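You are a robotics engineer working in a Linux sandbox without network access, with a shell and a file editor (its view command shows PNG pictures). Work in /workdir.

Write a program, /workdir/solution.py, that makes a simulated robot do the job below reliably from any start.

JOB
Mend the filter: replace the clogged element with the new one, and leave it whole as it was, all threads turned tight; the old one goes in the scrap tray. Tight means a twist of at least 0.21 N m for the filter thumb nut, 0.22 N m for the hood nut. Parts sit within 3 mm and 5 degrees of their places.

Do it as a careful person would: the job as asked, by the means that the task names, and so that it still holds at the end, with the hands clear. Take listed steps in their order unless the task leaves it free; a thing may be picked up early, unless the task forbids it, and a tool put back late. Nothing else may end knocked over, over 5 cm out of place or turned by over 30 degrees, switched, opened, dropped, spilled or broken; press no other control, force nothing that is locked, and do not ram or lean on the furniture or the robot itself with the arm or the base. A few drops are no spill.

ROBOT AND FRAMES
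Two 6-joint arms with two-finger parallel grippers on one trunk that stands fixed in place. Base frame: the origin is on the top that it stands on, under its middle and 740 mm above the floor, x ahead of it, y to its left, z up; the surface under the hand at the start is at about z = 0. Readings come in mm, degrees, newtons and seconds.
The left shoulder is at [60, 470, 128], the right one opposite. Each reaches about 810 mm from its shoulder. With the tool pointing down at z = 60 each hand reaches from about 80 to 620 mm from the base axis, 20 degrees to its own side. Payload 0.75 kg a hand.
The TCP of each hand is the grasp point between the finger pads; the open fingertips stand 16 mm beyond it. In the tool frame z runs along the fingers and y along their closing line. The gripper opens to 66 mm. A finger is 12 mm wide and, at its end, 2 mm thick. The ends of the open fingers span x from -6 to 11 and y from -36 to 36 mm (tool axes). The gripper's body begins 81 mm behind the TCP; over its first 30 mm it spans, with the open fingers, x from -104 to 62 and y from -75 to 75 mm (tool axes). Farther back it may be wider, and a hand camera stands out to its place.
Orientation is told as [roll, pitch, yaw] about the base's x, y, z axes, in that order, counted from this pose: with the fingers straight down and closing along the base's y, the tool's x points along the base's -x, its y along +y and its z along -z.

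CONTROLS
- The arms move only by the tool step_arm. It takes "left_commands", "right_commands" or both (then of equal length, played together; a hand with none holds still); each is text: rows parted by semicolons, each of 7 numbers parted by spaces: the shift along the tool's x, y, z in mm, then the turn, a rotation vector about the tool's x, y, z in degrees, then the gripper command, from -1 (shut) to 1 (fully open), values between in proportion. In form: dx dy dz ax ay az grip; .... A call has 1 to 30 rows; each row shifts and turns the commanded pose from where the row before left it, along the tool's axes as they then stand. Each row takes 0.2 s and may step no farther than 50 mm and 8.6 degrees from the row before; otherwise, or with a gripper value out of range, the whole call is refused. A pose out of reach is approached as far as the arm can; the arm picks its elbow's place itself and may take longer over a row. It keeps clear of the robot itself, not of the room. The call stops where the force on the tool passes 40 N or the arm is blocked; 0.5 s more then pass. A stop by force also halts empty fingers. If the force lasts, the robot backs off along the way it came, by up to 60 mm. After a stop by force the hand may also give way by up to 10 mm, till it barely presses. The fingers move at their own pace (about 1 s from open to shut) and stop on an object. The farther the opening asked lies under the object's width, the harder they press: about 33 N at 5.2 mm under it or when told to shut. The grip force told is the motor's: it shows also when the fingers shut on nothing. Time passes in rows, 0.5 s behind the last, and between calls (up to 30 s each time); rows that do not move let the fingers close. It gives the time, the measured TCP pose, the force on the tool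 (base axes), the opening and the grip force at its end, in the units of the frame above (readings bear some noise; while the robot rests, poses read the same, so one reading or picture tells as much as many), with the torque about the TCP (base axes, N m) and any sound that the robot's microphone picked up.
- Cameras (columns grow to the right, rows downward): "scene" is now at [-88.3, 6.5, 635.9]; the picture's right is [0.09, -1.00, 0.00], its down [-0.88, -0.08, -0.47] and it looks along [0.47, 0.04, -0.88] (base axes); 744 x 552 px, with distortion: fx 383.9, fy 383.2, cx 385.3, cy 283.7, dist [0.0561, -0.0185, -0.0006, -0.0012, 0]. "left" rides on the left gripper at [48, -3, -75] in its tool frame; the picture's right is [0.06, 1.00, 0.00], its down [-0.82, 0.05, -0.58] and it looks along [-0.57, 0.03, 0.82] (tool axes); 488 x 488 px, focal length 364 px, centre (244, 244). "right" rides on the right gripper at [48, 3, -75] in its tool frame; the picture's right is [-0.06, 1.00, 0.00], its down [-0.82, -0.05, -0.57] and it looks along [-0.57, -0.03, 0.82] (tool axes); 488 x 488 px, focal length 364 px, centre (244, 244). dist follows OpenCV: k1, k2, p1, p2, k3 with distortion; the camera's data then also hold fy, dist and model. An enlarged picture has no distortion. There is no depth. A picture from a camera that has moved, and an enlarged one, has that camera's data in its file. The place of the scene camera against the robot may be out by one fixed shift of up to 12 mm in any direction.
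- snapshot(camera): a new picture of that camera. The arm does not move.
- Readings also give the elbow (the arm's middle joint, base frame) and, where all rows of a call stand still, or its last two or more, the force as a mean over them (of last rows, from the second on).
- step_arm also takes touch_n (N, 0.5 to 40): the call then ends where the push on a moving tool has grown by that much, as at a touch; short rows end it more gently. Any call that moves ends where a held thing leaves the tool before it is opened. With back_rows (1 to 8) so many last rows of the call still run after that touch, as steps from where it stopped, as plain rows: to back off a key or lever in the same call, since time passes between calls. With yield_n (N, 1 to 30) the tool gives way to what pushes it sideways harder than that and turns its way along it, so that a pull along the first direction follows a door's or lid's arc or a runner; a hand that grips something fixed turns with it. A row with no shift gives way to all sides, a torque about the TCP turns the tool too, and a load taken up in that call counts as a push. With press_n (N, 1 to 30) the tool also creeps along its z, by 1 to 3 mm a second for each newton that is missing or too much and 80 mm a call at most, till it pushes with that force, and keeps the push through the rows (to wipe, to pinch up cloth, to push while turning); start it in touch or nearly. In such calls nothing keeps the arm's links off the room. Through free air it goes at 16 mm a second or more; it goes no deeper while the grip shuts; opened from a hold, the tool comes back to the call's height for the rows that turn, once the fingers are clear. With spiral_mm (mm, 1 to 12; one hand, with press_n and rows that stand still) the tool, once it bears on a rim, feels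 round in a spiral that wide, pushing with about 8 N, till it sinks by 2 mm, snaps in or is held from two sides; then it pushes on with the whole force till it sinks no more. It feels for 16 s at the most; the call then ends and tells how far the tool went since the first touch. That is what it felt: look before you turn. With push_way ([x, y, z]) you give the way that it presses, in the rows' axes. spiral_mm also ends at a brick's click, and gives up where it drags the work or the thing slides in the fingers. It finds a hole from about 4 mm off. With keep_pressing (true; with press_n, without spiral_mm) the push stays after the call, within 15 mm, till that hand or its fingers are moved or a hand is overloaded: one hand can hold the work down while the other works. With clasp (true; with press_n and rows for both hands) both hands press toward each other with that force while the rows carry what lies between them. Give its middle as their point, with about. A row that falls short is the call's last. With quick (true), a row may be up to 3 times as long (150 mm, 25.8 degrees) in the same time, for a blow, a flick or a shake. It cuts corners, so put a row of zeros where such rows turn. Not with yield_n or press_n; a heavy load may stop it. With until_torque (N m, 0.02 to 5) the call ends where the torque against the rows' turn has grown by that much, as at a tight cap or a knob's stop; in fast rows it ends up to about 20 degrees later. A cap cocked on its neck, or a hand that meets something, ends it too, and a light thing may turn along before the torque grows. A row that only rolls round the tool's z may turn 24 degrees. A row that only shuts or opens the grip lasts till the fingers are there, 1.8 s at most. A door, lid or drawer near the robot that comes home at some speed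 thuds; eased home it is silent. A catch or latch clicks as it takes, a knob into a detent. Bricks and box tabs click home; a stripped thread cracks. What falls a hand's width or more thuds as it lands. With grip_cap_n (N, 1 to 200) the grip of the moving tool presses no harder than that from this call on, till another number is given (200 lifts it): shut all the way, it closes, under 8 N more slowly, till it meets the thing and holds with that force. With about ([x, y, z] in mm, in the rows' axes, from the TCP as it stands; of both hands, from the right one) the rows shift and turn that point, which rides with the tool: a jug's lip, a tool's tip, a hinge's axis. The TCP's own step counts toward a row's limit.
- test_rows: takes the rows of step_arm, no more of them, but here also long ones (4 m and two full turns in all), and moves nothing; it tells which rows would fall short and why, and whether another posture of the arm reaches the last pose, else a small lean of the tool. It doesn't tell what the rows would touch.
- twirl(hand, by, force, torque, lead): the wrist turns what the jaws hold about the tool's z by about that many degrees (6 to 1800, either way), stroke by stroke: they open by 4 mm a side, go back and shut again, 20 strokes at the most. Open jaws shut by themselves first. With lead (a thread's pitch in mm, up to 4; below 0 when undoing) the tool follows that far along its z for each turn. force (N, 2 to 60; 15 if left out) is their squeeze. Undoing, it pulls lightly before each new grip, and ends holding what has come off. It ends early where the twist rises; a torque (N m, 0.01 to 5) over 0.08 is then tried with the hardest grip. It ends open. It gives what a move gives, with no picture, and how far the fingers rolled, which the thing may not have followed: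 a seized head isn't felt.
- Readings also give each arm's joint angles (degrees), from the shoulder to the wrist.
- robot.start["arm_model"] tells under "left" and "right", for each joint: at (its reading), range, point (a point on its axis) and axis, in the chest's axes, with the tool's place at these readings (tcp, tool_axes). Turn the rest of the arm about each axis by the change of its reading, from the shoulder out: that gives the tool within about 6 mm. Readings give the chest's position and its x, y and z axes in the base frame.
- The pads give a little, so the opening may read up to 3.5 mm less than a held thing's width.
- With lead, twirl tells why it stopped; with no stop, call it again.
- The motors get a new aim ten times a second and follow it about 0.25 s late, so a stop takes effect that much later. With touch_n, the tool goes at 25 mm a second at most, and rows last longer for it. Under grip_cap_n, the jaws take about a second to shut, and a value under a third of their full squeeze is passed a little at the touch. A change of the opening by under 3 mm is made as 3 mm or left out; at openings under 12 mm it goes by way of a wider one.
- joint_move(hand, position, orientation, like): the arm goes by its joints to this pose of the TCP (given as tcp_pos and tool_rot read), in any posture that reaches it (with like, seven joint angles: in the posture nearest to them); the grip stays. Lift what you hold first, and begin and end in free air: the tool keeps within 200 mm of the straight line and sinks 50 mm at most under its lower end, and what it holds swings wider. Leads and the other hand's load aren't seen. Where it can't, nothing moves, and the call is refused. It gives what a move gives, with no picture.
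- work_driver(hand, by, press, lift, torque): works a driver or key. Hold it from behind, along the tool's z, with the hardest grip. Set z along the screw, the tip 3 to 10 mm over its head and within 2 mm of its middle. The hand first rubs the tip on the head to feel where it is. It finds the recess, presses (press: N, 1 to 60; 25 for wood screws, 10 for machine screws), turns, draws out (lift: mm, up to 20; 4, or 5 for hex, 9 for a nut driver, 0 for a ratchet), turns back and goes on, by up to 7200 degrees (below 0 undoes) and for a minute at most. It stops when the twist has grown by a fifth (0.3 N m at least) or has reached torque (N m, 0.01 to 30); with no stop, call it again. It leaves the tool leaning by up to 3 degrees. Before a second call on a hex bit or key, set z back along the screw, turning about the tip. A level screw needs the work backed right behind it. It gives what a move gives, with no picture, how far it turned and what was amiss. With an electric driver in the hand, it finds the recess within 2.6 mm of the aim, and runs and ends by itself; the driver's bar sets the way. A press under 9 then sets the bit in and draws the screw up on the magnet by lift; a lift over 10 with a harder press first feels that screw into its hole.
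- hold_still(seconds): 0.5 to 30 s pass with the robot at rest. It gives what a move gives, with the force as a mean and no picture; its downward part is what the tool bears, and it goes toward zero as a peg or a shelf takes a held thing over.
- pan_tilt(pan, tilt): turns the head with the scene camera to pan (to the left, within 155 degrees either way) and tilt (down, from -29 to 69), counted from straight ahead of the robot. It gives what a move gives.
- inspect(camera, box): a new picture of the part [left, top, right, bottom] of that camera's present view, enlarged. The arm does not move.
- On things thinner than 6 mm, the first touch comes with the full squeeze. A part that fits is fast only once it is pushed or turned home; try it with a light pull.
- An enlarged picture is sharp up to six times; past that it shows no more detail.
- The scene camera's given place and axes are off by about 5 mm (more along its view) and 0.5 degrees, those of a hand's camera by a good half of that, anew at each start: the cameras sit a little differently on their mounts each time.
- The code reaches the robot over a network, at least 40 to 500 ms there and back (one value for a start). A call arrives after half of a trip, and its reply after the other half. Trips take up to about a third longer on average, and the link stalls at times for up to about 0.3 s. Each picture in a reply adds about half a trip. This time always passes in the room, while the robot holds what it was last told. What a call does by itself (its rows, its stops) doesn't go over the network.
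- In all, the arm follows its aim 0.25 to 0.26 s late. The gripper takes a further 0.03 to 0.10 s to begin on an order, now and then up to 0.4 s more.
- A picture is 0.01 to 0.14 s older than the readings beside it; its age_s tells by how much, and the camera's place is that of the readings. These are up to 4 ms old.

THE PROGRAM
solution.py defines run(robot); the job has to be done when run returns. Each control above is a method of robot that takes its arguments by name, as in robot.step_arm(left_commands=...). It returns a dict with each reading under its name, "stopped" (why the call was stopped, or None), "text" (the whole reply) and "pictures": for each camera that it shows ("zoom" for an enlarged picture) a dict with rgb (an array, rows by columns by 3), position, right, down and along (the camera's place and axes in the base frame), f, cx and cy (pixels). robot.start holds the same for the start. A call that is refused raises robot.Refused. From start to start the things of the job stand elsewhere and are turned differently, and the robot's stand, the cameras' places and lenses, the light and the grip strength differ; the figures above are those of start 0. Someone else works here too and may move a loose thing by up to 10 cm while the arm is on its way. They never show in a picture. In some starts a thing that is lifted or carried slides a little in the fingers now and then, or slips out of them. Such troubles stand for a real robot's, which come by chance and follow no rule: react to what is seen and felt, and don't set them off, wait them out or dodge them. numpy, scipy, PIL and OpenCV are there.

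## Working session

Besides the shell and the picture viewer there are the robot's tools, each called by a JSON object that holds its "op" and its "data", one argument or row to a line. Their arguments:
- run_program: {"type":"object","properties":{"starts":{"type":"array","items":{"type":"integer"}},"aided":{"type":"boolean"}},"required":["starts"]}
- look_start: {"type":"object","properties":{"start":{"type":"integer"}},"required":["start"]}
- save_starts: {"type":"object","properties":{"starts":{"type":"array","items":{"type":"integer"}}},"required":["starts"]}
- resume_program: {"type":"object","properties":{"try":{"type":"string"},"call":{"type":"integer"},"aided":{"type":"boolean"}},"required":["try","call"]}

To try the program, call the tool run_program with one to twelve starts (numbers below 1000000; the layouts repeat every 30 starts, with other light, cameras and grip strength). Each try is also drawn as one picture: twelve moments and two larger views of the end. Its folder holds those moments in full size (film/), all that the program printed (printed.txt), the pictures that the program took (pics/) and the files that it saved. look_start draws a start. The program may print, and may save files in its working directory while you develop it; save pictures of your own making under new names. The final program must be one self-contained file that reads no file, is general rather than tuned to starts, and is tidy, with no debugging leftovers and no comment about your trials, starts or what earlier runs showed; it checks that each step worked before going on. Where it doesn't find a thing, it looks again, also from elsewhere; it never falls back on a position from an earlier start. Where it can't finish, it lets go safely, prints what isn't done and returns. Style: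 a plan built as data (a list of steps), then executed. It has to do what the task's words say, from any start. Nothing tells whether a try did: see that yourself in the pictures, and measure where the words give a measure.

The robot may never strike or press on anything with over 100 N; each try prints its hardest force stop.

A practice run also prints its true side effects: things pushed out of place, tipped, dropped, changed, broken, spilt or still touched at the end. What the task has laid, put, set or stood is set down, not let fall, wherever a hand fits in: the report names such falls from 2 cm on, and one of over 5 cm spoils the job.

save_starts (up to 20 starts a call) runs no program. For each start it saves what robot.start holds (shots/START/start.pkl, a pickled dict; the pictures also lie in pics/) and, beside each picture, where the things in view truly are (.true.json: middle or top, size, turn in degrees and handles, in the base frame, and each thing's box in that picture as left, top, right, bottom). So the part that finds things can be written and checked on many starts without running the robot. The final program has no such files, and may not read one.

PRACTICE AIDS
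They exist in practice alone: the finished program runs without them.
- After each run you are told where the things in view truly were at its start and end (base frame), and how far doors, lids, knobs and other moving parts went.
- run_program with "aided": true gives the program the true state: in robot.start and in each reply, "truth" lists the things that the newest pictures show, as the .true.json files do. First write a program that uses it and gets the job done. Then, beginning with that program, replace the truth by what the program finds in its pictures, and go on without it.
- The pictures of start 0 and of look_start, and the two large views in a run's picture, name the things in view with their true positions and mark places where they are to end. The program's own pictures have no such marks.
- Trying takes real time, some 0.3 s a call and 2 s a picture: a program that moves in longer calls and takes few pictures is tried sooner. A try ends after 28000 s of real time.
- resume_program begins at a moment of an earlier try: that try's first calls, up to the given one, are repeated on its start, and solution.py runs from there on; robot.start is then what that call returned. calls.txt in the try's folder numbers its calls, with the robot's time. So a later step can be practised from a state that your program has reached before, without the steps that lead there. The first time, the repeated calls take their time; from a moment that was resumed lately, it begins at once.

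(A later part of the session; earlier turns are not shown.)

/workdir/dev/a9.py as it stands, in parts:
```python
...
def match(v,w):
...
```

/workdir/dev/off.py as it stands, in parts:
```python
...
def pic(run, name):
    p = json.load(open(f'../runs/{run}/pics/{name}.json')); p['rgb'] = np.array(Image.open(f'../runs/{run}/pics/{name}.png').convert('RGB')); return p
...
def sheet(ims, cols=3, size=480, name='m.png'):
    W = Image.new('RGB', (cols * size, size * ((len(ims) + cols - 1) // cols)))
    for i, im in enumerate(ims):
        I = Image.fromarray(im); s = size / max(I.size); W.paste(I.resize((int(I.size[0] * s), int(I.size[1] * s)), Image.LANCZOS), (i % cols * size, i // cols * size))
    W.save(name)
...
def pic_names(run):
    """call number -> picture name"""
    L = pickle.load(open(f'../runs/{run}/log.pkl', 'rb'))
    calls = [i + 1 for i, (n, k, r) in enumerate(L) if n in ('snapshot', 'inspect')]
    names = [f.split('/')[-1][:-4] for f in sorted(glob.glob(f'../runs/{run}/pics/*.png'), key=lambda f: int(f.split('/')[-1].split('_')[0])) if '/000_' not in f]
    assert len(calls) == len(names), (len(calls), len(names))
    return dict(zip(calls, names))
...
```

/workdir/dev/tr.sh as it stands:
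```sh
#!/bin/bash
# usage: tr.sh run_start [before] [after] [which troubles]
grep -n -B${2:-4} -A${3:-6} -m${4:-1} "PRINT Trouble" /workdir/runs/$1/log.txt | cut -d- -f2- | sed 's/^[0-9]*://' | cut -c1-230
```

{"op": "run_program", "data": {
  "starts": [44,45,46,47,48,49,50,52,54,55,57,58],
  "aided": true
}}

```text
start 44: the program ran to its end; ended at 1759 s after 792 calls; force stops 0; side effects: none; picture: runs/033_start44/film.png
truly, at the start (base frame, mm): new element middle [363.0, -256.0, 23.0], turned -11.0 degrees; baffle disc middle [270.0, -100.0, 78.0], turned -90.0 degrees; charcoal cartridge middle [270.0, -100.0, 92.0], turned -90.0 degrees; filter hood middle [270.0, -100.0, 85.0], turned -90.0 degrees; hood nut middle [270.0, -100.0, 160.0], turned -90.0 degrees; clogged element middle [270.0, -100.0, 51.0], turned -90.0 degrees; scrap tray top [195.0, 157.0, 4.0], turned -89.0 degrees; filter leaflet middle [568.0, -169.0, 133.0], turned -84.0 degrees
truly, at the end (base frame, mm): new element middle [271.0, -100.0, 51.0], turned -13.0 degrees; baffle disc middle [271.0, -99.0, 78.0], turned -91.0 degrees; charcoal cartridge middle [270.0, -100.0, 92.0], turned -91.0 degrees; clamp disc middle [270.0, -100.0, 106.0], turned -90.0 degrees; filter hood middle [270.0, -99.0, 85.0], turned -93.0 degrees; filter thumb nut middle [270.0, -100.0, 118.0], turned 28.0 degrees; hood nut middle [270.0, -100.0, 160.0], turned -28.0 degrees; clogged element middle [196.0, 157.0, 27.0], turned -73.0 degrees; scrap tray top [195.0, 158.0, 4.0], turned -89.0 degrees
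[792] The filter is mended.

start 45: the program ran to its end; ended at 1516 s after 826 calls; force stops 0; side effects: none; picture: runs/033_start45/film.png
truly, at the start (base frame, mm): new element middle [327.0, -244.0, 23.0], turned 35.0 degrees; baffle disc middle [270.0, -100.0, 78.0], turned -90.0 degrees; charcoal cartridge middle [270.0, -100.0, 92.0], turned -90.0 degrees; filter hood middle [270.0, -100.0, 85.0], turned -90.0 degrees; hood nut middle [270.0, -100.0, 160.0], turned -90.0 degrees; clogged element middle [270.0, -100.0, 51.0], turned -90.0 degrees; scrap tray top [237.0, 120.0, 4.0], turned -96.0 degrees; filter leaflet middle [613.0, -196.0, 133.0], turned -102.0 degrees
truly, at the end (base frame, mm): new element middle [270.0, -99.0, 51.0], turned 79.0 degrees; baffle disc middle [270.0, -100.0, 78.0], turned -89.0 degrees; charcoal cartridge middle [269.0, -100.0, 92.0], turned -90.0 degrees; clamp disc middle [269.0, -100.0, 106.0], turned -86.0 degrees; filter hood middle [270.0, -100.0, 85.0], turned -91.0 degrees; filter thumb nut middle [270.0, -100.0, 118.0], turned 24.0 degrees; hood nut middle [270.0, -100.0, 160.0], turned -28.0 degrees; clogged element middle [237.0, 123.0, 27.0], turned -76.0 degrees
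[826] The filter is mended.

start 46: the program ran to its end; ended at 1674 s after 805 calls; force stops 0; side effects: none; picture: runs/033_start46/film.png
truly, at the start (base frame, mm): new element middle [181.0, -257.0, 23.0], turned 16.0 degrees; baffle disc middle [170.0, -100.0, 78.0], turned -90.0 degrees; charcoal cartridge middle [170.0, -100.0, 92.0], turned -90.0 degrees; filter hood middle [170.0, -100.0, 85.0], turned -90.0 degrees; hood nut middle [170.0, -100.0, 160.0], turned -90.0 degrees; clogged element middle [170.0, -100.0, 51.0], turned -90.0 degrees; scrap tray top [162.0, 78.0, 4.0], turned -53.0 degrees; filter leaflet middle [448.0, -138.0, 133.0], turned -94.0 degrees
truly, at the end (base frame, mm): new element middle [170.0, -99.0, 51.0], turned -69.0 degrees; baffle disc middle [170.0, -99.0, 78.0], turned -114.0 degrees; charcoal cartridge middle [169.0, -100.0, 92.0], turned -92.0 degrees; clamp disc middle [170.0, -99.0, 106.0], turned -91.0 degrees; filter hood middle [170.0, -100.0, 85.0], turned -68.0 degrees; filter thumb nut middle [170.0, -100.0, 118.0], turned -14.0 degrees; hood nut middle [170.0, -100.0, 160.0], turned -22.0 degrees; clogged element middle [159.0, 81.0, 27.0], turned -86.0 degrees; scrap tray top [162.0, 78.0, 4.0], turned -53.0 degrees
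[805] The filter is mended.

start 47: the program ran to its end; ended at 1636 s after 837 calls; force stops 0; side effects: none; picture: runs/033_start47/film.png
truly, at the start (base frame, mm): new element middle [177.0, -243.0, 23.0], turned 68.0 degrees; baffle disc middle [170.0, -50.0, 78.0], turned -90.0 degrees; charcoal cartridge middle [170.0, -50.0, 92.0], turned -90.0 degrees; filter hood middle [170.0, -50.0, 85.0], turned -90.0 degrees; hood nut middle [170.0, -50.0, 160.0], turned -90.0 degrees; clogged element middle [170.0, -50.0, 51.0], turned -90.0 degrees; scrap tray top [106.0, 180.0, 4.0], turned -120.0 degrees; filter leaflet middle [492.0, -143.0, 133.0], turned -106.0 degrees
truly, at the end (base frame, mm): new element middle [169.0, -50.0, 51.0], turned -20.0 degrees; baffle disc middle [170.0, -51.0, 78.0], turned -91.0 degrees; charcoal cartridge middle [170.0, -50.0, 92.0], turned -65.0 degrees; filter hood middle [170.0, -50.0, 85.0], turned -89.0 degrees; hood nut middle [170.0, -50.0, 160.0], turned 3.0 degrees; clogged element middle [99.0, 180.0, 27.0], turned -19.0 degrees; scrap tray top [106.0, 180.0, 4.0], turned -120.0 degrees; gasket carton middle [600.0, -600.0, 35.0], turned -95.0 degrees
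[837] The filter is mended.

start 48: the program ran to its end; ended at 1771 s after 897 calls; force stops 0; side effects: none; picture: runs/033_start48/film.png
truly, at the start (base frame, mm): new element middle [184.0, -177.0, 23.0], turned -148.0 degrees; baffle disc middle [170.0, -50.0, 78.0], turned -90.0 degrees; charcoal cartridge middle [170.0, -50.0, 92.0], turned -90.0 degrees; filter hood middle [170.0, -50.0, 85.0], turned -90.0 degrees; hood nut middle [170.0, -50.0, 160.0], turned -90.0 degrees; clogged element middle [170.0, -50.0, 51.0], turned -90.0 degrees; scrap tray top [194.0, 191.0, 4.0], turned -115.0 degrees; filter leaflet middle [426.0, -173.0, 133.0], turned -101.0 degrees; scrap tray middle [194.0, 191.0, 15.0], turned -115.0 degrees
truly, at the end (base frame, mm): new element middle [170.0, -49.0, 51.0], turned 170.0 degrees; baffle disc middle [169.0, -50.0, 78.0], turned -108.0 degrees; charcoal cartridge middle [170.0, -51.0, 92.0], turned -90.0 degrees; filter hood middle [170.0, -50.0, 85.0], turned -62.0 degrees; hood nut middle [170.0, -50.0, 160.0], turned -48.0 degrees; clogged element middle [194.0, 188.0, 27.0], turned -126.0 degrees; scrap tray top [195.0, 189.0, 4.0], turned -115.0 degrees; scrap tray middle [195.0, 189.0, 15.0], turned -115.0 degrees
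[432] Trouble: the baffle disc is not where it was.
[897] The filter is mended.

start 49: the program ran to its end; ended at 1817 s after 945 calls; force stops 0; side effects: none; picture: runs/033_start49/film.png
truly, at the start (base frame, mm): new element middle [170.0, -128.0, 23.0], turned 106.0 degrees; baffle disc middle [220.0, 0.0, 78.0], turned -90.0 degrees; charcoal cartridge middle [220.0, 0.0, 92.0], turned -90.0 degrees; filter hood middle [220.0, 0.0, 85.0], turned -90.0 degrees; hood nut middle [220.0, 0.0, 160.0], turned -90.0 degrees; clogged element middle [220.0, 0.0, 51.0], turned -90.0 degrees; scrap tray top [151.0, 161.0, 4.0], turned -57.0 degrees; filter leaflet middle [451.0, 131.0, 133.0], turned -75.0 degrees; scrap tray middle [151.0, 161.0, 15.0], turned -57.0 degrees
truly, at the end (base frame, mm): new element middle [220.0, 1.0, 51.0], turned 81.0 degrees; baffle disc middle [220.0, 1.0, 78.0], turned -92.0 degrees; charcoal cartridge middle [220.0, 1.0, 92.0], turned -91.0 degrees; filter hood middle [219.0, 0.0, 85.0], turned -92.0 degrees; hood nut middle [220.0, 0.0, 160.0], turned -55.0 degrees; clogged element middle [150.0, 152.0, 27.0], turned -41.0 degrees; scrap tray top [153.0, 159.0, 4.0], turned -57.0 degrees
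[945] The filter is mended.

start 50: the program ran to its end; ended at 1730 s after 892 calls; force stops 0; side effects: none; picture: runs/033_start50/film.png
truly, at the start (base frame, mm): new element middle [201.0, -153.0, 23.0], turned 5.0 degrees; baffle disc middle [170.0, 0.0, 78.0], turned -90.0 degrees; charcoal cartridge middle [170.0, 0.0, 92.0], turned -90.0 degrees; filter hood middle [170.0, 0.0, 85.0], turned -90.0 degrees; hood nut middle [170.0, 0.0, 160.0], turned -90.0 degrees; clogged element middle [170.0, 0.0, 51.0], turned -90.0 degrees; scrap tray top [75.0, 251.0, 4.0], turned -90.0 degrees; filter leaflet middle [516.0, -24.0, 133.0], turned -88.0 degrees; scrap tray middle [75.0, 251.0, 15.0], turned -90.0 degrees; gasket carton middle [600.0, -550.0, 35.0], turned -95.0 degrees
truly, at the end (base frame, mm): new element middle [170.0, 1.0, 51.0], turned -23.0 degrees; baffle disc middle [170.0, 1.0, 78.0], turned -91.0 degrees; charcoal cartridge middle [170.0, -1.0, 92.0], turned -91.0 degrees; filter hood middle [171.0, 0.0, 85.0], turned -93.0 degrees; hood nut middle [170.0, 0.0, 160.0], turned -28.0 degrees; clogged element middle [74.0, 251.0, 27.0], turned 1.0 degrees; scrap tray top [75.0, 251.0, 4.0], turned -90.0 degrees; gasket carton middle [600.0, -550.0, 35.0], turned -95.0 degrees; scrap tray middle [75.0, 251.0, 15.0], turned -90.0 degrees
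[380] Trouble: the new element is not where it was.
[892] The filter is mended.

start 52: the program ran to its end; ended at 1582 s after 840 calls; force stops 0; side effects: none; picture: runs/033_start52/film.png
truly, at the start (base frame, mm): new element middle [215.0, -162.0, 23.0], turned 43.0 degrees; baffle disc middle [170.0, 0.0, 78.0], turned -90.0 degrees; charcoal cartridge middle [170.0, 0.0, 92.0], turned -90.0 degrees; filter hood middle [170.0, 0.0, 85.0], turned -90.0 degrees; hood nut middle [170.0, 0.0, 160.0], turned -90.0 degrees; clogged element middle [170.0, 0.0, 51.0], turned -90.0 degrees; scrap tray top [66.0, 225.0, 4.0], turned -110.0 degrees; filter leaflet middle [461.0, 3.0, 133.0], turned -78.0 degrees; scrap tray middle [66.0, 225.0, 15.0], turned -110.0 degrees
truly, at the end (base frame, mm): new element middle [169.0, 0.0, 51.0], turned 83.0 degrees; baffle disc middle [170.0, 1.0, 78.0], turned -91.0 degrees; charcoal cartridge middle [170.0, 1.0, 92.0], turned -91.0 degrees; filter hood middle [170.0, 0.0, 85.0], turned -89.0 degrees; hood nut middle [170.0, 0.0, 160.0], turned -21.0 degrees; clogged element middle [65.0, 225.0, 27.0], turned -2.0 degrees; scrap tray top [66.0, 225.0, 4.0], turned -110.0 degrees; gasket carton middle [600.0, -550.0, 35.0], turned -95.0 degrees
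[840] The filter is mended.

start 54: the program ran to its end; ended at 2011 s after 879 calls; force stops 0; side effects: none; picture: runs/033_start54/film.png
truly, at the start (base frame, mm): new element middle [320.0, -257.0, 23.0], turned 6.0 degrees; baffle disc middle [270.0, -100.0, 78.0], turned -90.0 degrees; charcoal cartridge middle [270.0, -100.0, 92.0], turned -90.0 degrees; filter hood middle [270.0, -100.0, 85.0], turned -90.0 degrees; hood nut middle [270.0, -100.0, 160.0], turned -90.0 degrees; clogged element middle [270.0, -100.0, 51.0], turned -90.0 degrees; scrap tray top [290.0, 93.0, 4.0], turned -83.0 degrees; filter leaflet middle [620.0, -149.0, 133.0], turned -87.0 degrees
truly, at the end (base frame, mm): new element middle [270.0, -99.0, 51.0], turned -23.0 degrees; baffle disc middle [270.0, -99.0, 78.0], turned -90.0 degrees; charcoal cartridge middle [270.0, -99.0, 92.0], turned -91.0 degrees; clamp disc middle [270.0, -99.0, 106.0], turned -91.0 degrees; filter hood middle [269.0, -100.0, 85.0], turned -92.0 degrees; filter thumb nut middle [270.0, -100.0, 118.0], turned 29.0 degrees; hood nut middle [270.0, -100.0, 160.0], turned -58.0 degrees; clogged element middle [286.0, 95.0, 27.0], turned -83.0 degrees
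[739] Trouble: the hood nut sits askew in the fingers.
[879] The filter is mended.

start 55: the program ran to its end; ended at 1544 s after 850 calls; force stops 0; side effects: none; picture: runs/033_start55/film.png
truly, at the start (base frame, mm): new element middle [76.0, -226.0, 23.0], turned 152.0 degrees; baffle disc middle [220.0, -100.0, 78.0], turned -90.0 degrees; charcoal cartridge middle [220.0, -100.0, 92.0], turned -90.0 degrees; filter hood middle [220.0, -100.0, 85.0], turned -90.0 degrees; hood nut middle [220.0, -100.0, 160.0], turned -90.0 degrees; clogged element middle [220.0, -100.0, 51.0], turned -90.0 degrees; scrap tray top [140.0, 95.0, 4.0], turned -74.0 degrees; filter leaflet middle [580.0, -188.0, 133.0], turned -96.0 degrees
truly, at the end (base frame, mm): new element middle [220.0, -99.0, 51.0], turned 50.0 degrees; baffle disc middle [220.0, -99.0, 78.0], turned -91.0 degrees; charcoal cartridge middle [220.0, -99.0, 92.0], turned -92.0 degrees; clamp disc middle [221.0, -100.0, 106.0], turned -91.0 degrees; filter hood middle [220.0, -100.0, 85.0], turned -91.0 degrees; filter thumb nut middle [220.0, -100.0, 118.0], turned 9.0 degrees; hood nut middle [220.0, -100.0, 160.0], turned -20.0 degrees; clogged element middle [143.0, 99.0, 27.0], turned -75.0 degrees; scrap tray top [141.0, 95.0, 4.0], turned -74.0 degrees
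[354] Trouble: the new element is not where it was.
[850] The filter is mended.

start 57: the program ran to its end; ended at 1622 s after 830 calls; force stops 0; side effects: none; picture: runs/033_start57/film.png
truly, at the start (base frame, mm): new element middle [230.0, -144.0, 23.0], turned 172.0 degrees; baffle disc middle [270.0, 50.0, 78.0], turned -90.0 degrees; charcoal cartridge middle [270.0, 50.0, 92.0], turned -90.0 degrees; filter hood middle [270.0, 50.0, 85.0], turned -90.0 degrees; hood nut middle [270.0, 50.0, 160.0], turned -90.0 degrees; clogged element middle [270.0, 50.0, 51.0], turned -90.0 degrees; scrap tray top [160.0, 256.0, 4.0], turned -69.0 degrees; scrap tray middle [160.0, 256.0, 15.0], turned -69.0 degrees; filter leaflet middle [543.0, 27.0, 133.0], turned -110.0 degrees
truly, at the end (base frame, mm): new element middle [270.0, 51.0, 51.0], turned 151.0 degrees; baffle disc middle [271.0, 50.0, 78.0], turned -89.0 degrees; charcoal cartridge middle [271.0, 50.0, 92.0], turned -89.0 degrees; filter hood middle [270.0, 50.0, 85.0], turned -90.0 degrees; hood nut middle [270.0, 50.0, 160.0], turned -26.0 degrees; clogged element middle [160.0, 250.0, 27.0], turned 8.0 degrees; scrap tray top [161.0, 255.0, 4.0], turned -69.0 degrees; scrap tray middle [161.0, 255.0, 15.0], turned -69.0 degrees
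[830] The filter is mended.

start 58: the program ran to its end; ended at 1840 s after 920 calls; force stops 0; side effects: none; picture: runs/033_start58/film.png
truly, at the start (base frame, mm): new element middle [284.0, -148.0, 23.0], turned 110.0 degrees; baffle disc middle [270.0, 0.0, 78.0], turned -90.0 degrees; charcoal cartridge middle [270.0, 0.0, 92.0], turned -90.0 degrees; filter hood middle [270.0, 0.0, 85.0], turned -90.0 degrees; hood nut middle [270.0, 0.0, 160.0], turned -90.0 degrees; clogged element middle [270.0, 0.0, 51.0], turned -90.0 degrees; scrap tray top [209.0, 165.0, 4.0], turned -72.0 degrees; scrap tray middle [209.0, 165.0, 15.0], turned -72.0 degrees; filter leaflet middle [526.0, -22.0, 133.0], turned -104.0 degrees
truly, at the end (base frame, mm): new element middle [270.0, 1.0, 51.0], turned 95.0 degrees; baffle disc middle [270.0, 0.0, 78.0], turned -86.0 degrees; charcoal cartridge middle [271.0, 0.0, 92.0], turned -91.0 degrees; filter hood middle [270.0, 1.0, 85.0], turned -92.0 degrees; hood nut middle [270.0, 0.0, 160.0], turned -29.0 degrees; clogged element middle [210.0, 161.0, 27.0], turned -38.0 degrees; scrap tray top [209.0, 164.0, 4.0], turned -72.0 degrees
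[920] The filter is mended.
```

View /workdir/runs/033_start46/film.png

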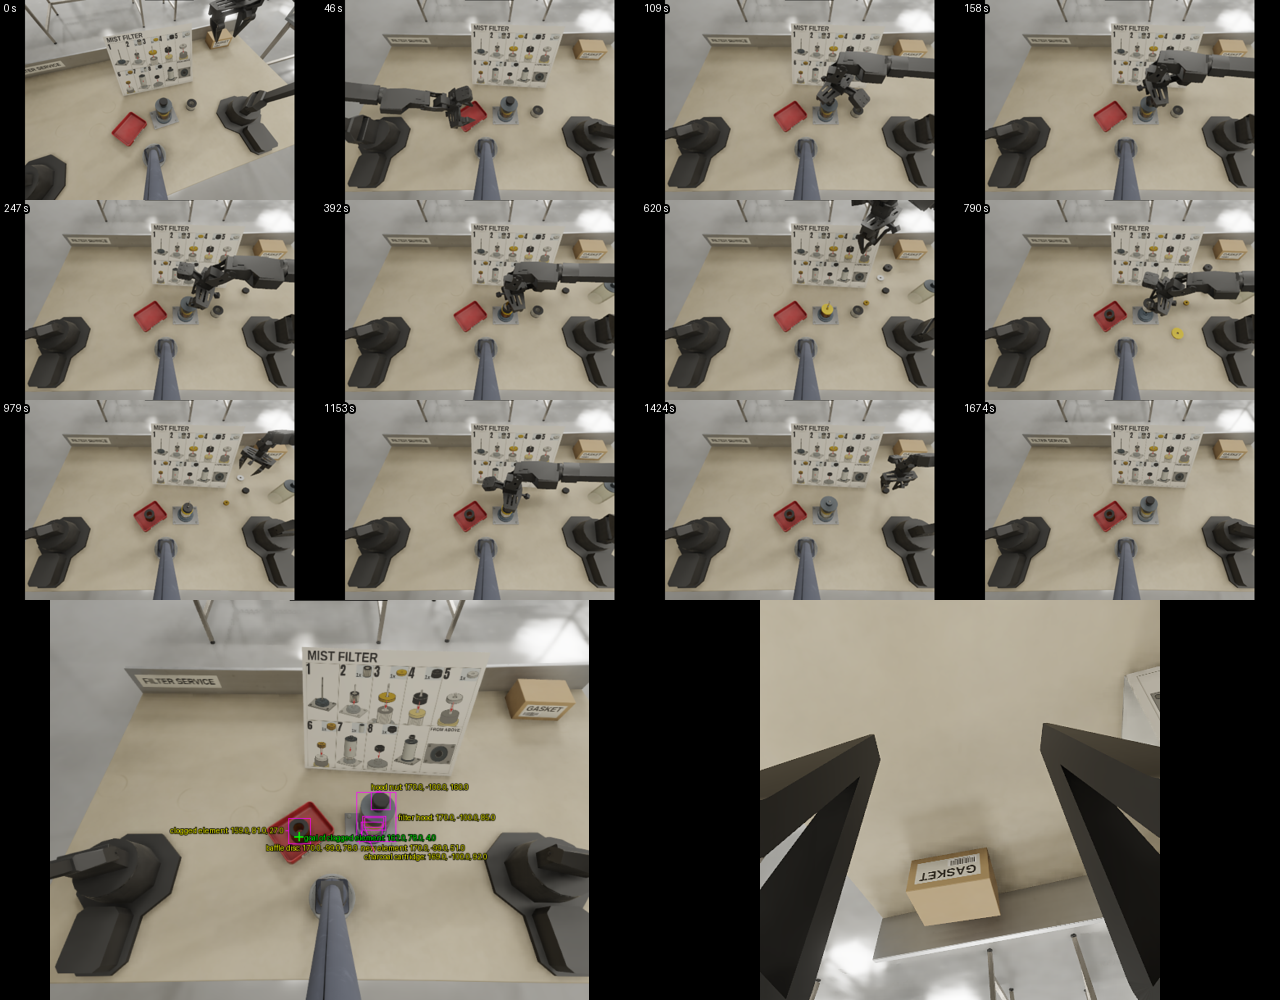

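```bash
cd /workdir/dev && python3 - <<'EOF'
from off import *
import re
R='033_start46'; N=pic_names(R); ims=[]; seen=set(); step=''
for l in open(f'../runs/{R}/log.txt'):
    if '== ' in l: step=l.split('== ')[1].split(' t ')[0]
    m=re.match(r'\[(\d+)\]   part',l)
    if m and step.split(' ',1)[1] not in seen and (step.startswith('set_aside') or 'element' in step):
        seen.add(step.split(' ',1)[1]); ims.append(pic(R,N[int(m[1])])['rgb'])
sheet(ims,4,400)
EOF
./tr.sh 033_start54 8 3 1 | cut -c1-200
```

```text
[714]   grasp right w 34.7 miss [ 0.1 -0.8 -0.5]
[717]   load [0.94] slid [ 1.3 -0.   0.3] [ 0.2  0.2 -0. ] w 34.7 at [ 124.2 -130.8   22. ] true [123.0, -134.0] z22.0 tilt 0 yaw 101.0
[725]   load [0.86] slid [1.3 0.  0.2] [ 0.2 -0.1  0. ] w 34.7 at [270.5 -96.9 169.1] true [272.0, -98.0] z168.0 tilt 1 yaw -125.0
[725]   cal right 0.67 [2.3 1.9 0.3] [-0.3 -0.5  0.4  1.8  1.5 -3.2 10.2  3.   0.4]
[730]   feel True F [ 4.2  7.1 21.6] tw 0.01 load [270.7 -96.8 157.4]
[735]   feel False F [-0.4 -1.6 -8.6] tw -0.05 load [264.6 -92.3 163.5]
[739]   load [0.95] slid [ 5.5 -0.  -0.3] [ 0.7  8.7 -0.1] w 33.9 at [274.3 -94.5 168.9] true [273.0, -98.0] z165.0 tilt 9 yaw -134.0
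[739]   cal right 0.80 [0.7 0.5 0.1] [-0.3 -0.5  0.4  1.7  1.6 -3.2 10.8  3.7  0.8]
[739] PRINT Trouble: the hood nut sits askew in the fingers. [] [('right', 33.9), ('left', 65.9)]
[739]     true [273.0, -98.0] z165.0 tilt 9 yaw -134.0
[748]   tray 1.00 [288.2  97. ] old true [290.0, 93.0] z0.0 tilt 0 yaw -83.0
[749]   on table scene [0.76] {'clogged element': [286.0, 100.0, 4.0]}
```

View /workdir/dev/m.png

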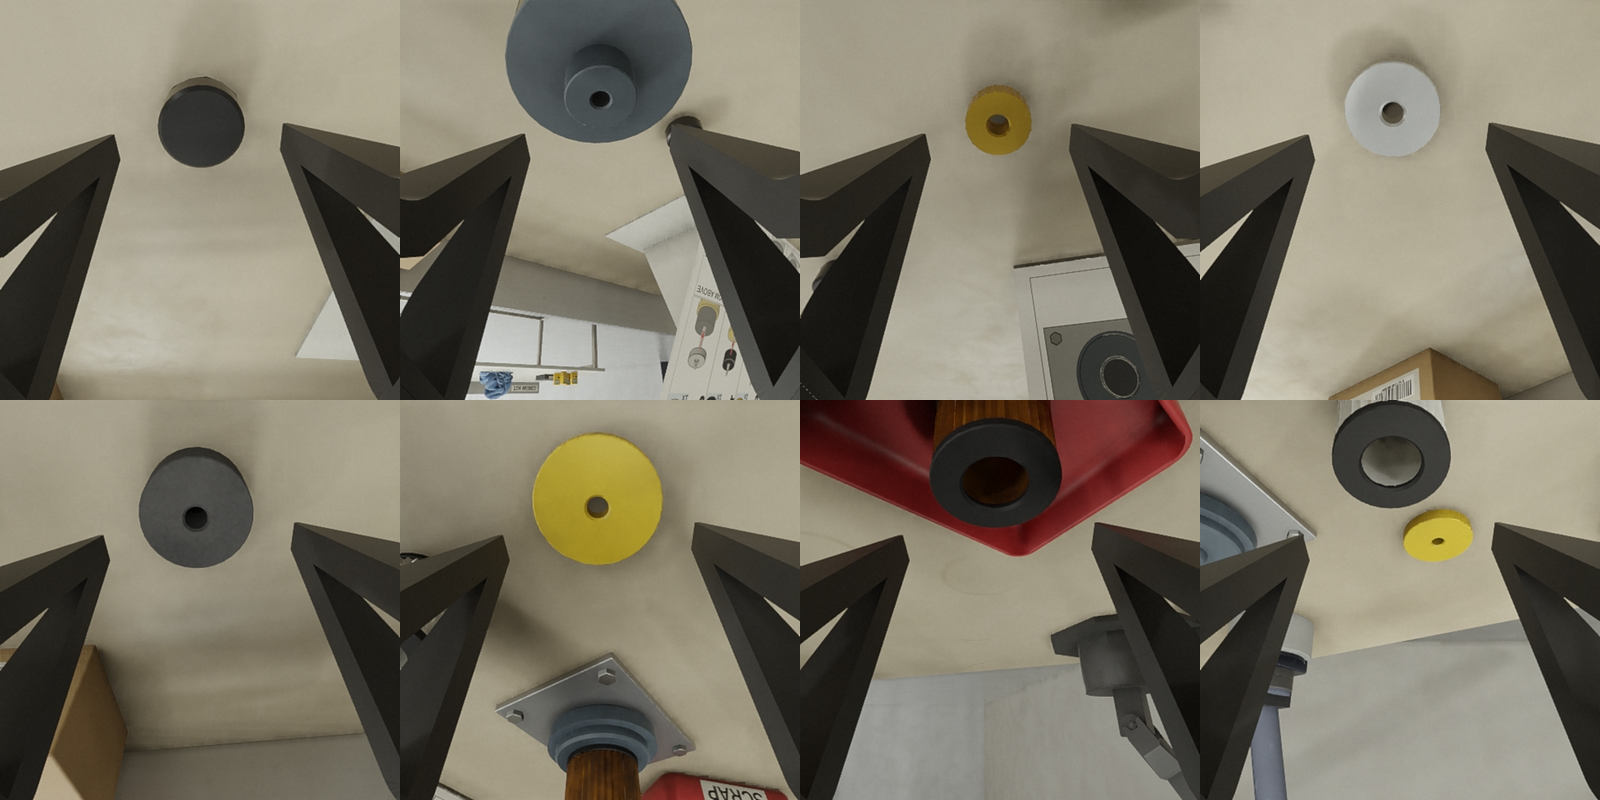

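{"op": "run_program", "data": {
  "starts": [60,61,62,63,64,65,66,67,68,69,70,71],
  "aided": true
}}

```text
start 60: the program ran to its end; ended at 1671 s after 951 calls; force stops 1, the hardest at 40 N; side effects: none; picture: runs/034_start60/film.png
truly, at the start (base frame, mm): new element middle [269.0, -170.0, 23.0], turned -55.0 degrees; baffle disc middle [270.0, 0.0, 78.0], turned -90.0 degrees; charcoal cartridge middle [270.0, 0.0, 92.0], turned -90.0 degrees; filter hood middle [270.0, 0.0, 85.0], turned -90.0 degrees; hood nut middle [270.0, 0.0, 160.0], turned -90.0 degrees; clogged element middle [270.0, 0.0, 51.0], turned -90.0 degrees; scrap tray top [167.0, 188.0, 4.0], turned -63.0 degrees; scrap tray middle [167.0, 188.0, 15.0], turned -63.0 degrees; filter leaflet middle [611.0, -2.0, 133.0], turned -93.0 degrees
truly, at the end (base frame, mm): new element middle [270.0, 1.0, 51.0], turned -69.0 degrees; baffle disc middle [270.0, 0.0, 78.0], turned -84.0 degrees; charcoal cartridge middle [270.0, 0.0, 92.0], turned -83.0 degrees; filter hood middle [271.0, 0.0, 85.0], turned -99.0 degrees; hood nut middle [270.0, 0.0, 160.0], turned 0.0 degrees; clogged element middle [165.0, 182.0, 27.0], turned -18.0 degrees; scrap tray top [168.0, 187.0, 4.0], turned -63.0 degrees
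[556] Trouble: the left arm was stopped (stopped in row 1 (left hand): the force on the tool passed its limit at 40 N (the readings are 
[951] The filter is mended.

start 61: the program ran to its end; ended at 2002 s after 840 calls; force stops 0; side effects: none; picture: runs/034_start61/film.png
truly, at the start (base frame, mm): new element middle [296.0, -308.0, 23.0], turned -168.0 degrees; baffle disc middle [270.0, -150.0, 78.0], turned -90.0 degrees; charcoal cartridge middle [270.0, -150.0, 92.0], turned -90.0 degrees; filter hood middle [270.0, -150.0, 85.0], turned -90.0 degrees; hood nut middle [270.0, -150.0, 160.0], turned -90.0 degrees; clogged element middle [270.0, -150.0, 51.0], turned -90.0 degrees; scrap tray top [180.0, 65.0, 4.0], turned -116.0 degrees; filter leaflet middle [516.0, -135.0, 133.0], turned -108.0 degrees
truly, at the end (base frame, mm): new element middle [271.0, -150.0, 51.0], turned 102.0 degrees; baffle disc middle [270.0, -150.0, 78.0], turned -111.0 degrees; charcoal cartridge middle [271.0, -150.0, 92.0], turned -85.0 degrees; clamp disc middle [270.0, -151.0, 106.0], turned -134.0 degrees; filter hood middle [271.0, -150.0, 85.0], turned -95.0 degrees; filter thumb nut middle [270.0, -150.0, 118.0], turned 27.0 degrees; hood nut middle [270.0, -150.0, 160.0], turned -22.0 degrees; clogged element middle [181.0, 63.0, 27.0], turned -70.0 degrees; scrap tray top [180.0, 66.0, 4.0], turned -116.0 degrees
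[355] Trouble: the new element is not where it was.
[840] The filter is mended.

start 62: the program ran to its end; ended at 1506 s after 801 calls; force stops 0; side effects: none; picture: runs/034_start62/film.png
truly, at the start (base frame, mm): new element middle [376.0, 14.0, 23.0], turned -8.0 degrees; baffle disc middle [270.0, -50.0, 78.0], turned -90.0 degrees; charcoal cartridge middle [270.0, -50.0, 92.0], turned -90.0 degrees; filter hood middle [270.0, -50.0, 85.0], turned -90.0 degrees; hood nut middle [270.0, -50.0, 160.0], turned -90.0 degrees; clogged element middle [270.0, -50.0, 51.0], turned -90.0 degrees; scrap tray top [147.0, 75.0, 4.0], turned -90.0 degrees; scrap tray middle [147.0, 75.0, 15.0], turned -90.0 degrees; filter leaflet middle [615.0, -62.0, 133.0], turned -97.0 degrees
truly, at the end (base frame, mm): new element middle [271.0, -51.0, 51.0], turned 5.0 degrees; baffle disc middle [270.0, -51.0, 78.0], turned -90.0 degrees; charcoal cartridge middle [270.0, -50.0, 92.0], turned -90.0 degrees; clamp disc middle [270.0, -51.0, 106.0], turned -97.0 degrees; filter hood middle [270.0, -50.0, 85.0], turned -92.0 degrees; filter thumb nut middle [270.0, -50.0, 118.0], turned 29.0 degrees; hood nut middle [270.0, -50.0, 160.0], turned -20.0 degrees; clogged element middle [146.0, 77.0, 27.0], turned -81.0 degrees; scrap tray top [147.0, 76.0, 4.0], turned -90.0 degrees
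[801] The filter is mended.

start 63: the program ran to its end; ended at 2231 s after 1316 calls; force stops 0; side effects: none; picture: runs/034_start63/film.png
truly, at the start (base frame, mm): new element middle [164.0, -207.0, 23.0], turned 103.0 degrees; baffle disc middle [220.0, 0.0, 78.0], turned -90.0 degrees; charcoal cartridge middle [220.0, 0.0, 92.0], turned -90.0 degrees; filter hood middle [220.0, 0.0, 85.0], turned -90.0 degrees; hood nut middle [220.0, 0.0, 160.0], turned -90.0 degrees; clogged element middle [220.0, 0.0, 51.0], turned -90.0 degrees; scrap tray top [227.0, 161.0, 4.0], turned -92.0 degrees; filter leaflet middle [441.0, -137.0, 133.0], turned -102.0 degrees; scrap tray middle [227.0, 161.0, 15.0], turned -92.0 degrees
truly, at the end (base frame, mm): new element middle [221.0, 0.0, 51.0], turned 30.0 degrees; baffle disc middle [220.0, -1.0, 78.0], turned -74.0 degrees; charcoal cartridge middle [220.0, -1.0, 92.0], turned -89.0 degrees; filter hood middle [219.0, 0.0, 85.0], turned -86.0 degrees; hood nut middle [220.0, 0.0, 160.0], turned 135.0 degrees; clogged element middle [228.0, 156.0, 27.0], turned -55.0 degrees
[449] Trouble: the left arm was stopped (stopped in row 13 (left hand): the held thing left the tool; the commanded pose is now the meas
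[624] Trouble: the clamp disc sits askew in the fingers.
[722] Trouble: the clamp disc sits askew in the fingers.
[797] Trouble: the clamp disc sits askew in the fingers.
[990] Trouble: the filter thumb nut sits askew in the fingers.
[1316] The filter is mended.

start 64: the program ran to its end; ended at 1709 s after 857 calls; force stops 0; side effects: none; picture: runs/034_start64/film.png
truly, at the start (base frame, mm): new element middle [357.0, -164.0, 23.0], turned -147.0 degrees; baffle disc middle [270.0, -50.0, 78.0], turned -90.0 degrees; charcoal cartridge middle [270.0, -50.0, 92.0], turned -90.0 degrees; filter hood middle [270.0, -50.0, 85.0], turned -90.0 degrees; hood nut middle [270.0, -50.0, 160.0], turned -90.0 degrees; clogged element middle [270.0, -50.0, 51.0], turned -90.0 degrees; scrap tray top [141.0, 169.0, 4.0], turned -117.0 degrees; scrap tray middle [141.0, 169.0, 15.0], turned -117.0 degrees; filter leaflet middle [571.0, -181.0, 133.0], turned -100.0 degrees
truly, at the end (base frame, mm): new element middle [270.0, -49.0, 51.0], turned -155.0 degrees; baffle disc middle [269.0, -50.0, 78.0], turned -89.0 degrees; charcoal cartridge middle [270.0, -50.0, 92.0], turned -82.0 degrees; filter hood middle [269.0, -50.0, 85.0], turned -89.0 degrees; hood nut middle [270.0, -50.0, 160.0], turned -12.0 degrees; clogged element middle [141.0, 164.0, 27.0], turned -46.0 degrees; scrap tray top [142.0, 166.0, 4.0], turned -117.0 degrees
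[473] Trouble: the charcoal cartridge is not where it was.
[857] The filter is mended.

start 65: the program ran to its end; ended at 1613 s after 849 calls; force stops 0; side effects: none; picture: runs/034_start65/film.png
truly, at the start (base frame, mm): new element middle [261.0, -258.0, 23.0], turned 143.0 degrees; baffle disc middle [270.0, -50.0, 78.0], turned -90.0 degrees; charcoal cartridge middle [270.0, -50.0, 92.0], turned -90.0 degrees; filter hood middle [270.0, -50.0, 85.0], turned -90.0 degrees; hood nut middle [270.0, -50.0, 160.0], turned -90.0 degrees; clogged element middle [270.0, -50.0, 51.0], turned -90.0 degrees; scrap tray top [257.0, 208.0, 4.0], turned -73.0 degrees; scrap tray middle [257.0, 208.0, 15.0], turned -73.0 degrees; filter leaflet middle [589.0, 25.0, 133.0], turned -78.0 degrees
truly, at the end (base frame, mm): new element middle [271.0, -49.0, 51.0], turned 81.0 degrees; baffle disc middle [270.0, -49.0, 78.0], turned -90.0 degrees; charcoal cartridge middle [270.0, -50.0, 92.0], turned -66.0 degrees; filter hood middle [270.0, -49.0, 85.0], turned -90.0 degrees; hood nut middle [270.0, -50.0, 160.0], turned -23.0 degrees; clogged element middle [259.0, 205.0, 27.0], turned -25.0 degrees; scrap tray top [258.0, 207.0, 4.0], turned -73.0 degrees; scrap tray middle [258.0, 207.0, 15.0], turned -73.0 degrees
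[498] Trouble: the clamp disc is not where it was.
[849] The filter is mended.

start 66: the program ran to its end; ended at 1683 s after 971 calls; force stops 0; side effects: none; picture: runs/034_start66/film.png
truly, at the start (base frame, mm): new element middle [130.0, -123.0, 23.0], turned -63.0 degrees; baffle disc middle [220.0, 0.0, 78.0], turned -90.0 degrees; charcoal cartridge middle [220.0, 0.0, 92.0], turned -90.0 degrees; filter hood middle [220.0, 0.0, 85.0], turned -90.0 degrees; hood nut middle [220.0, 0.0, 160.0], turned -90.0 degrees; clogged element middle [220.0, 0.0, 51.0], turned -90.0 degrees; scrap tray top [291.0, 161.0, 4.0], turned -80.0 degrees; scrap tray middle [291.0, 161.0, 15.0], turned -80.0 degrees; filter leaflet middle [565.0, 94.0, 133.0], turned -74.0 degrees
truly, at the end (base frame, mm): new element middle [220.0, 1.0, 51.0], turned -6.0 degrees; baffle disc middle [220.0, -1.0, 78.0], turned -89.0 degrees; charcoal cartridge middle [220.0, -1.0, 92.0], turned -90.0 degrees; filter hood middle [221.0, 0.0, 85.0], turned -93.0 degrees; hood nut middle [220.0, 0.0, 160.0], turned -59.0 degrees; clogged element middle [293.0, 154.0, 27.0], turned -48.0 degrees; scrap tray top [293.0, 160.0, 4.0], turned -80.0 degrees
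[139] Trouble: the right arm was stopped (stopped in row 11 (right hand): the held thing left the tool; the commanded pose is now the me
[404] Trouble: the new element is not where it was.
[971] The filter is mended.

start 67: the program ran to its end; ended at 1514 s after 834 calls; force stops 0; side effects: none; picture: runs/034_start67/film.png
truly, at the start (base frame, mm): new element middle [123.0, -226.0, 23.0], turned -30.0 degrees; baffle disc middle [170.0, -50.0, 78.0], turned -90.0 degrees; charcoal cartridge middle [170.0, -50.0, 92.0], turned -90.0 degrees; filter hood middle [170.0, -50.0, 85.0], turned -90.0 degrees; hood nut middle [170.0, -50.0, 160.0], turned -90.0 degrees; clogged element middle [170.0, -50.0, 51.0], turned -90.0 degrees; scrap tray top [274.0, 130.0, 4.0], turned -84.0 degrees; filter leaflet middle [494.0, 13.0, 133.0], turned -99.0 degrees
truly, at the end (base frame, mm): new element middle [169.0, -50.0, 51.0], turned -130.0 degrees; baffle disc middle [170.0, -50.0, 78.0], turned -91.0 degrees; charcoal cartridge middle [170.0, -51.0, 92.0], turned -90.0 degrees; filter hood middle [170.0, -50.0, 85.0], turned -90.0 degrees; hood nut middle [170.0, -50.0, 160.0], turned -16.0 degrees; clogged element middle [273.0, 132.0, 27.0], turned -46.0 degrees; scrap tray top [274.0, 129.0, 4.0], turned -84.0 degrees
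[834] The filter is mended.

start 68: the program ran to its end; ended at 1608 s after 811 calls; force stops 0; side effects: none; picture: runs/034_start68/film.png
truly, at the start (base frame, mm): new element middle [475.0, -133.0, 23.0], turned 47.0 degrees; baffle disc middle [270.0, -50.0, 78.0], turned -90.0 degrees; charcoal cartridge middle [270.0, -50.0, 92.0], turned -90.0 degrees; filter hood middle [270.0, -50.0, 85.0], turned -90.0 degrees; hood nut middle [270.0, -50.0, 160.0], turned -90.0 degrees; clogged element middle [270.0, -50.0, 51.0], turned -90.0 degrees; scrap tray top [285.0, 178.0, 4.0], turned -87.0 degrees; scrap tray middle [285.0, 178.0, 15.0], turned -87.0 degrees
truly, at the end (base frame, mm): new element middle [270.0, -49.0, 51.0], turned 74.0 degrees; baffle disc middle [270.0, -49.0, 78.0], turned -90.0 degrees; charcoal cartridge middle [270.0, -49.0, 92.0], turned -90.0 degrees; filter hood middle [270.0, -50.0, 85.0], turned -95.0 degrees; hood nut middle [270.0, -50.0, 160.0], turned -24.0 degrees; clogged element middle [285.0, 174.0, 27.0], turned -46.0 degrees; scrap tray top [287.0, 177.0, 4.0], turned -87.0 degrees
[811] The filter is mended.

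start 69: the program ran to its end; ended at 2042 s after 893 calls; force stops 0; side effects: none; picture: runs/034_start69/film.png
truly, at the start (base frame, mm): new element middle [121.0, -171.0, 23.0], turned 83.0 degrees; baffle disc middle [220.0, 0.0, 78.0], turned -90.0 degrees; charcoal cartridge middle [220.0, 0.0, 92.0], turned -90.0 degrees; filter hood middle [220.0, 0.0, 85.0], turned -90.0 degrees; hood nut middle [220.0, 0.0, 160.0], turned -90.0 degrees; clogged element middle [220.0, 0.0, 51.0], turned -90.0 degrees; scrap tray top [240.0, 219.0, 4.0], turned -88.0 degrees; filter leaflet middle [476.0, -93.0, 133.0], turned -84.0 degrees; scrap tray middle [240.0, 219.0, 15.0], turned -88.0 degrees
truly, at the end (base frame, mm): new element middle [221.0, 0.0, 51.0], turned 2.0 degrees; baffle disc middle [220.0, 1.0, 78.0], turned -89.0 degrees; charcoal cartridge middle [220.0, 1.0, 92.0], turned -86.0 degrees; filter hood middle [221.0, 0.0, 85.0], turned -94.0 degrees; hood nut middle [220.0, 0.0, 160.0], turned -32.0 degrees; clogged element middle [235.0, 215.0, 27.0], turned 1.0 degrees; scrap tray top [242.0, 218.0, 4.0], turned -88.0 degrees; scrap tray middle [242.0, 218.0, 15.0], turned -88.0 degrees
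[893] The filter is mended.

start 70: the program ran to its end; ended at 1550 s after 882 calls; force stops 0; side effects: none; picture: runs/034_start70/film.png
truly, at the start (base frame, mm): new element middle [296.0, -173.0, 23.0], turned 78.0 degrees; baffle disc middle [270.0, -50.0, 78.0], turned -90.0 degrees; charcoal cartridge middle [270.0, -50.0, 92.0], turned -90.0 degrees; filter hood middle [270.0, -50.0, 85.0], turned -90.0 degrees; hood nut middle [270.0, -50.0, 160.0], turned -90.0 degrees; clogged element middle [270.0, -50.0, 51.0], turned -90.0 degrees; scrap tray top [336.0, 160.0, 4.0], turned -99.0 degrees; scrap tray middle [336.0, 160.0, 15.0], turned -99.0 degrees
truly, at the end (base frame, mm): new element middle [270.0, -49.0, 51.0], turned 63.0 degrees; baffle disc middle [270.0, -49.0, 78.0], turned -66.0 degrees; charcoal cartridge middle [270.0, -49.0, 92.0], turned -134.0 degrees; filter hood middle [269.0, -50.0, 85.0], turned -96.0 degrees; hood nut middle [270.0, -50.0, 160.0], turned -28.0 degrees; clogged element middle [336.0, 159.0, 27.0], turned -44.0 degrees; scrap tray top [337.0, 159.0, 4.0], turned -99.0 degrees
[514] Trouble: the clamp disc is not where it was.
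[882] The filter is mended.

start 71: the program ran to its end; ended at 1608 s after 809 calls; force stops 0; side effects: none; picture: runs/034_start71/film.png
truly, at the start (base frame, mm): new element middle [104.0, -137.0, 23.0], turned 62.0 degrees; baffle disc middle [270.0, -50.0, 78.0], turned -90.0 degrees; charcoal cartridge middle [270.0, -50.0, 92.0], turned -90.0 degrees; filter hood middle [270.0, -50.0, 85.0], turned -90.0 degrees; hood nut middle [270.0, -50.0, 160.0], turned -90.0 degrees; clogged element middle [270.0, -50.0, 51.0], turned -90.0 degrees; scrap tray top [329.0, 183.0, 4.0], turned -59.0 degrees; scrap tray middle [329.0, 183.0, 15.0], turned -59.0 degrees; filter leaflet middle [542.0, -157.0, 133.0], turned -88.0 degrees
truly, at the end (base frame, mm): new element middle [270.0, -49.0, 51.0], turned -8.0 degrees; baffle disc middle [270.0, -51.0, 78.0], turned -89.0 degrees; charcoal cartridge middle [269.0, -50.0, 92.0], turned -114.0 degrees; filter hood middle [271.0, -50.0, 85.0], turned -90.0 degrees; hood nut middle [270.0, -50.0, 160.0], turned 34.0 degrees; clogged element middle [322.0, 177.0, 27.0], turned -44.0 degrees; scrap tray top [329.0, 182.0, 4.0], turned -59.0 degrees
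[809] The filter is mended.
```

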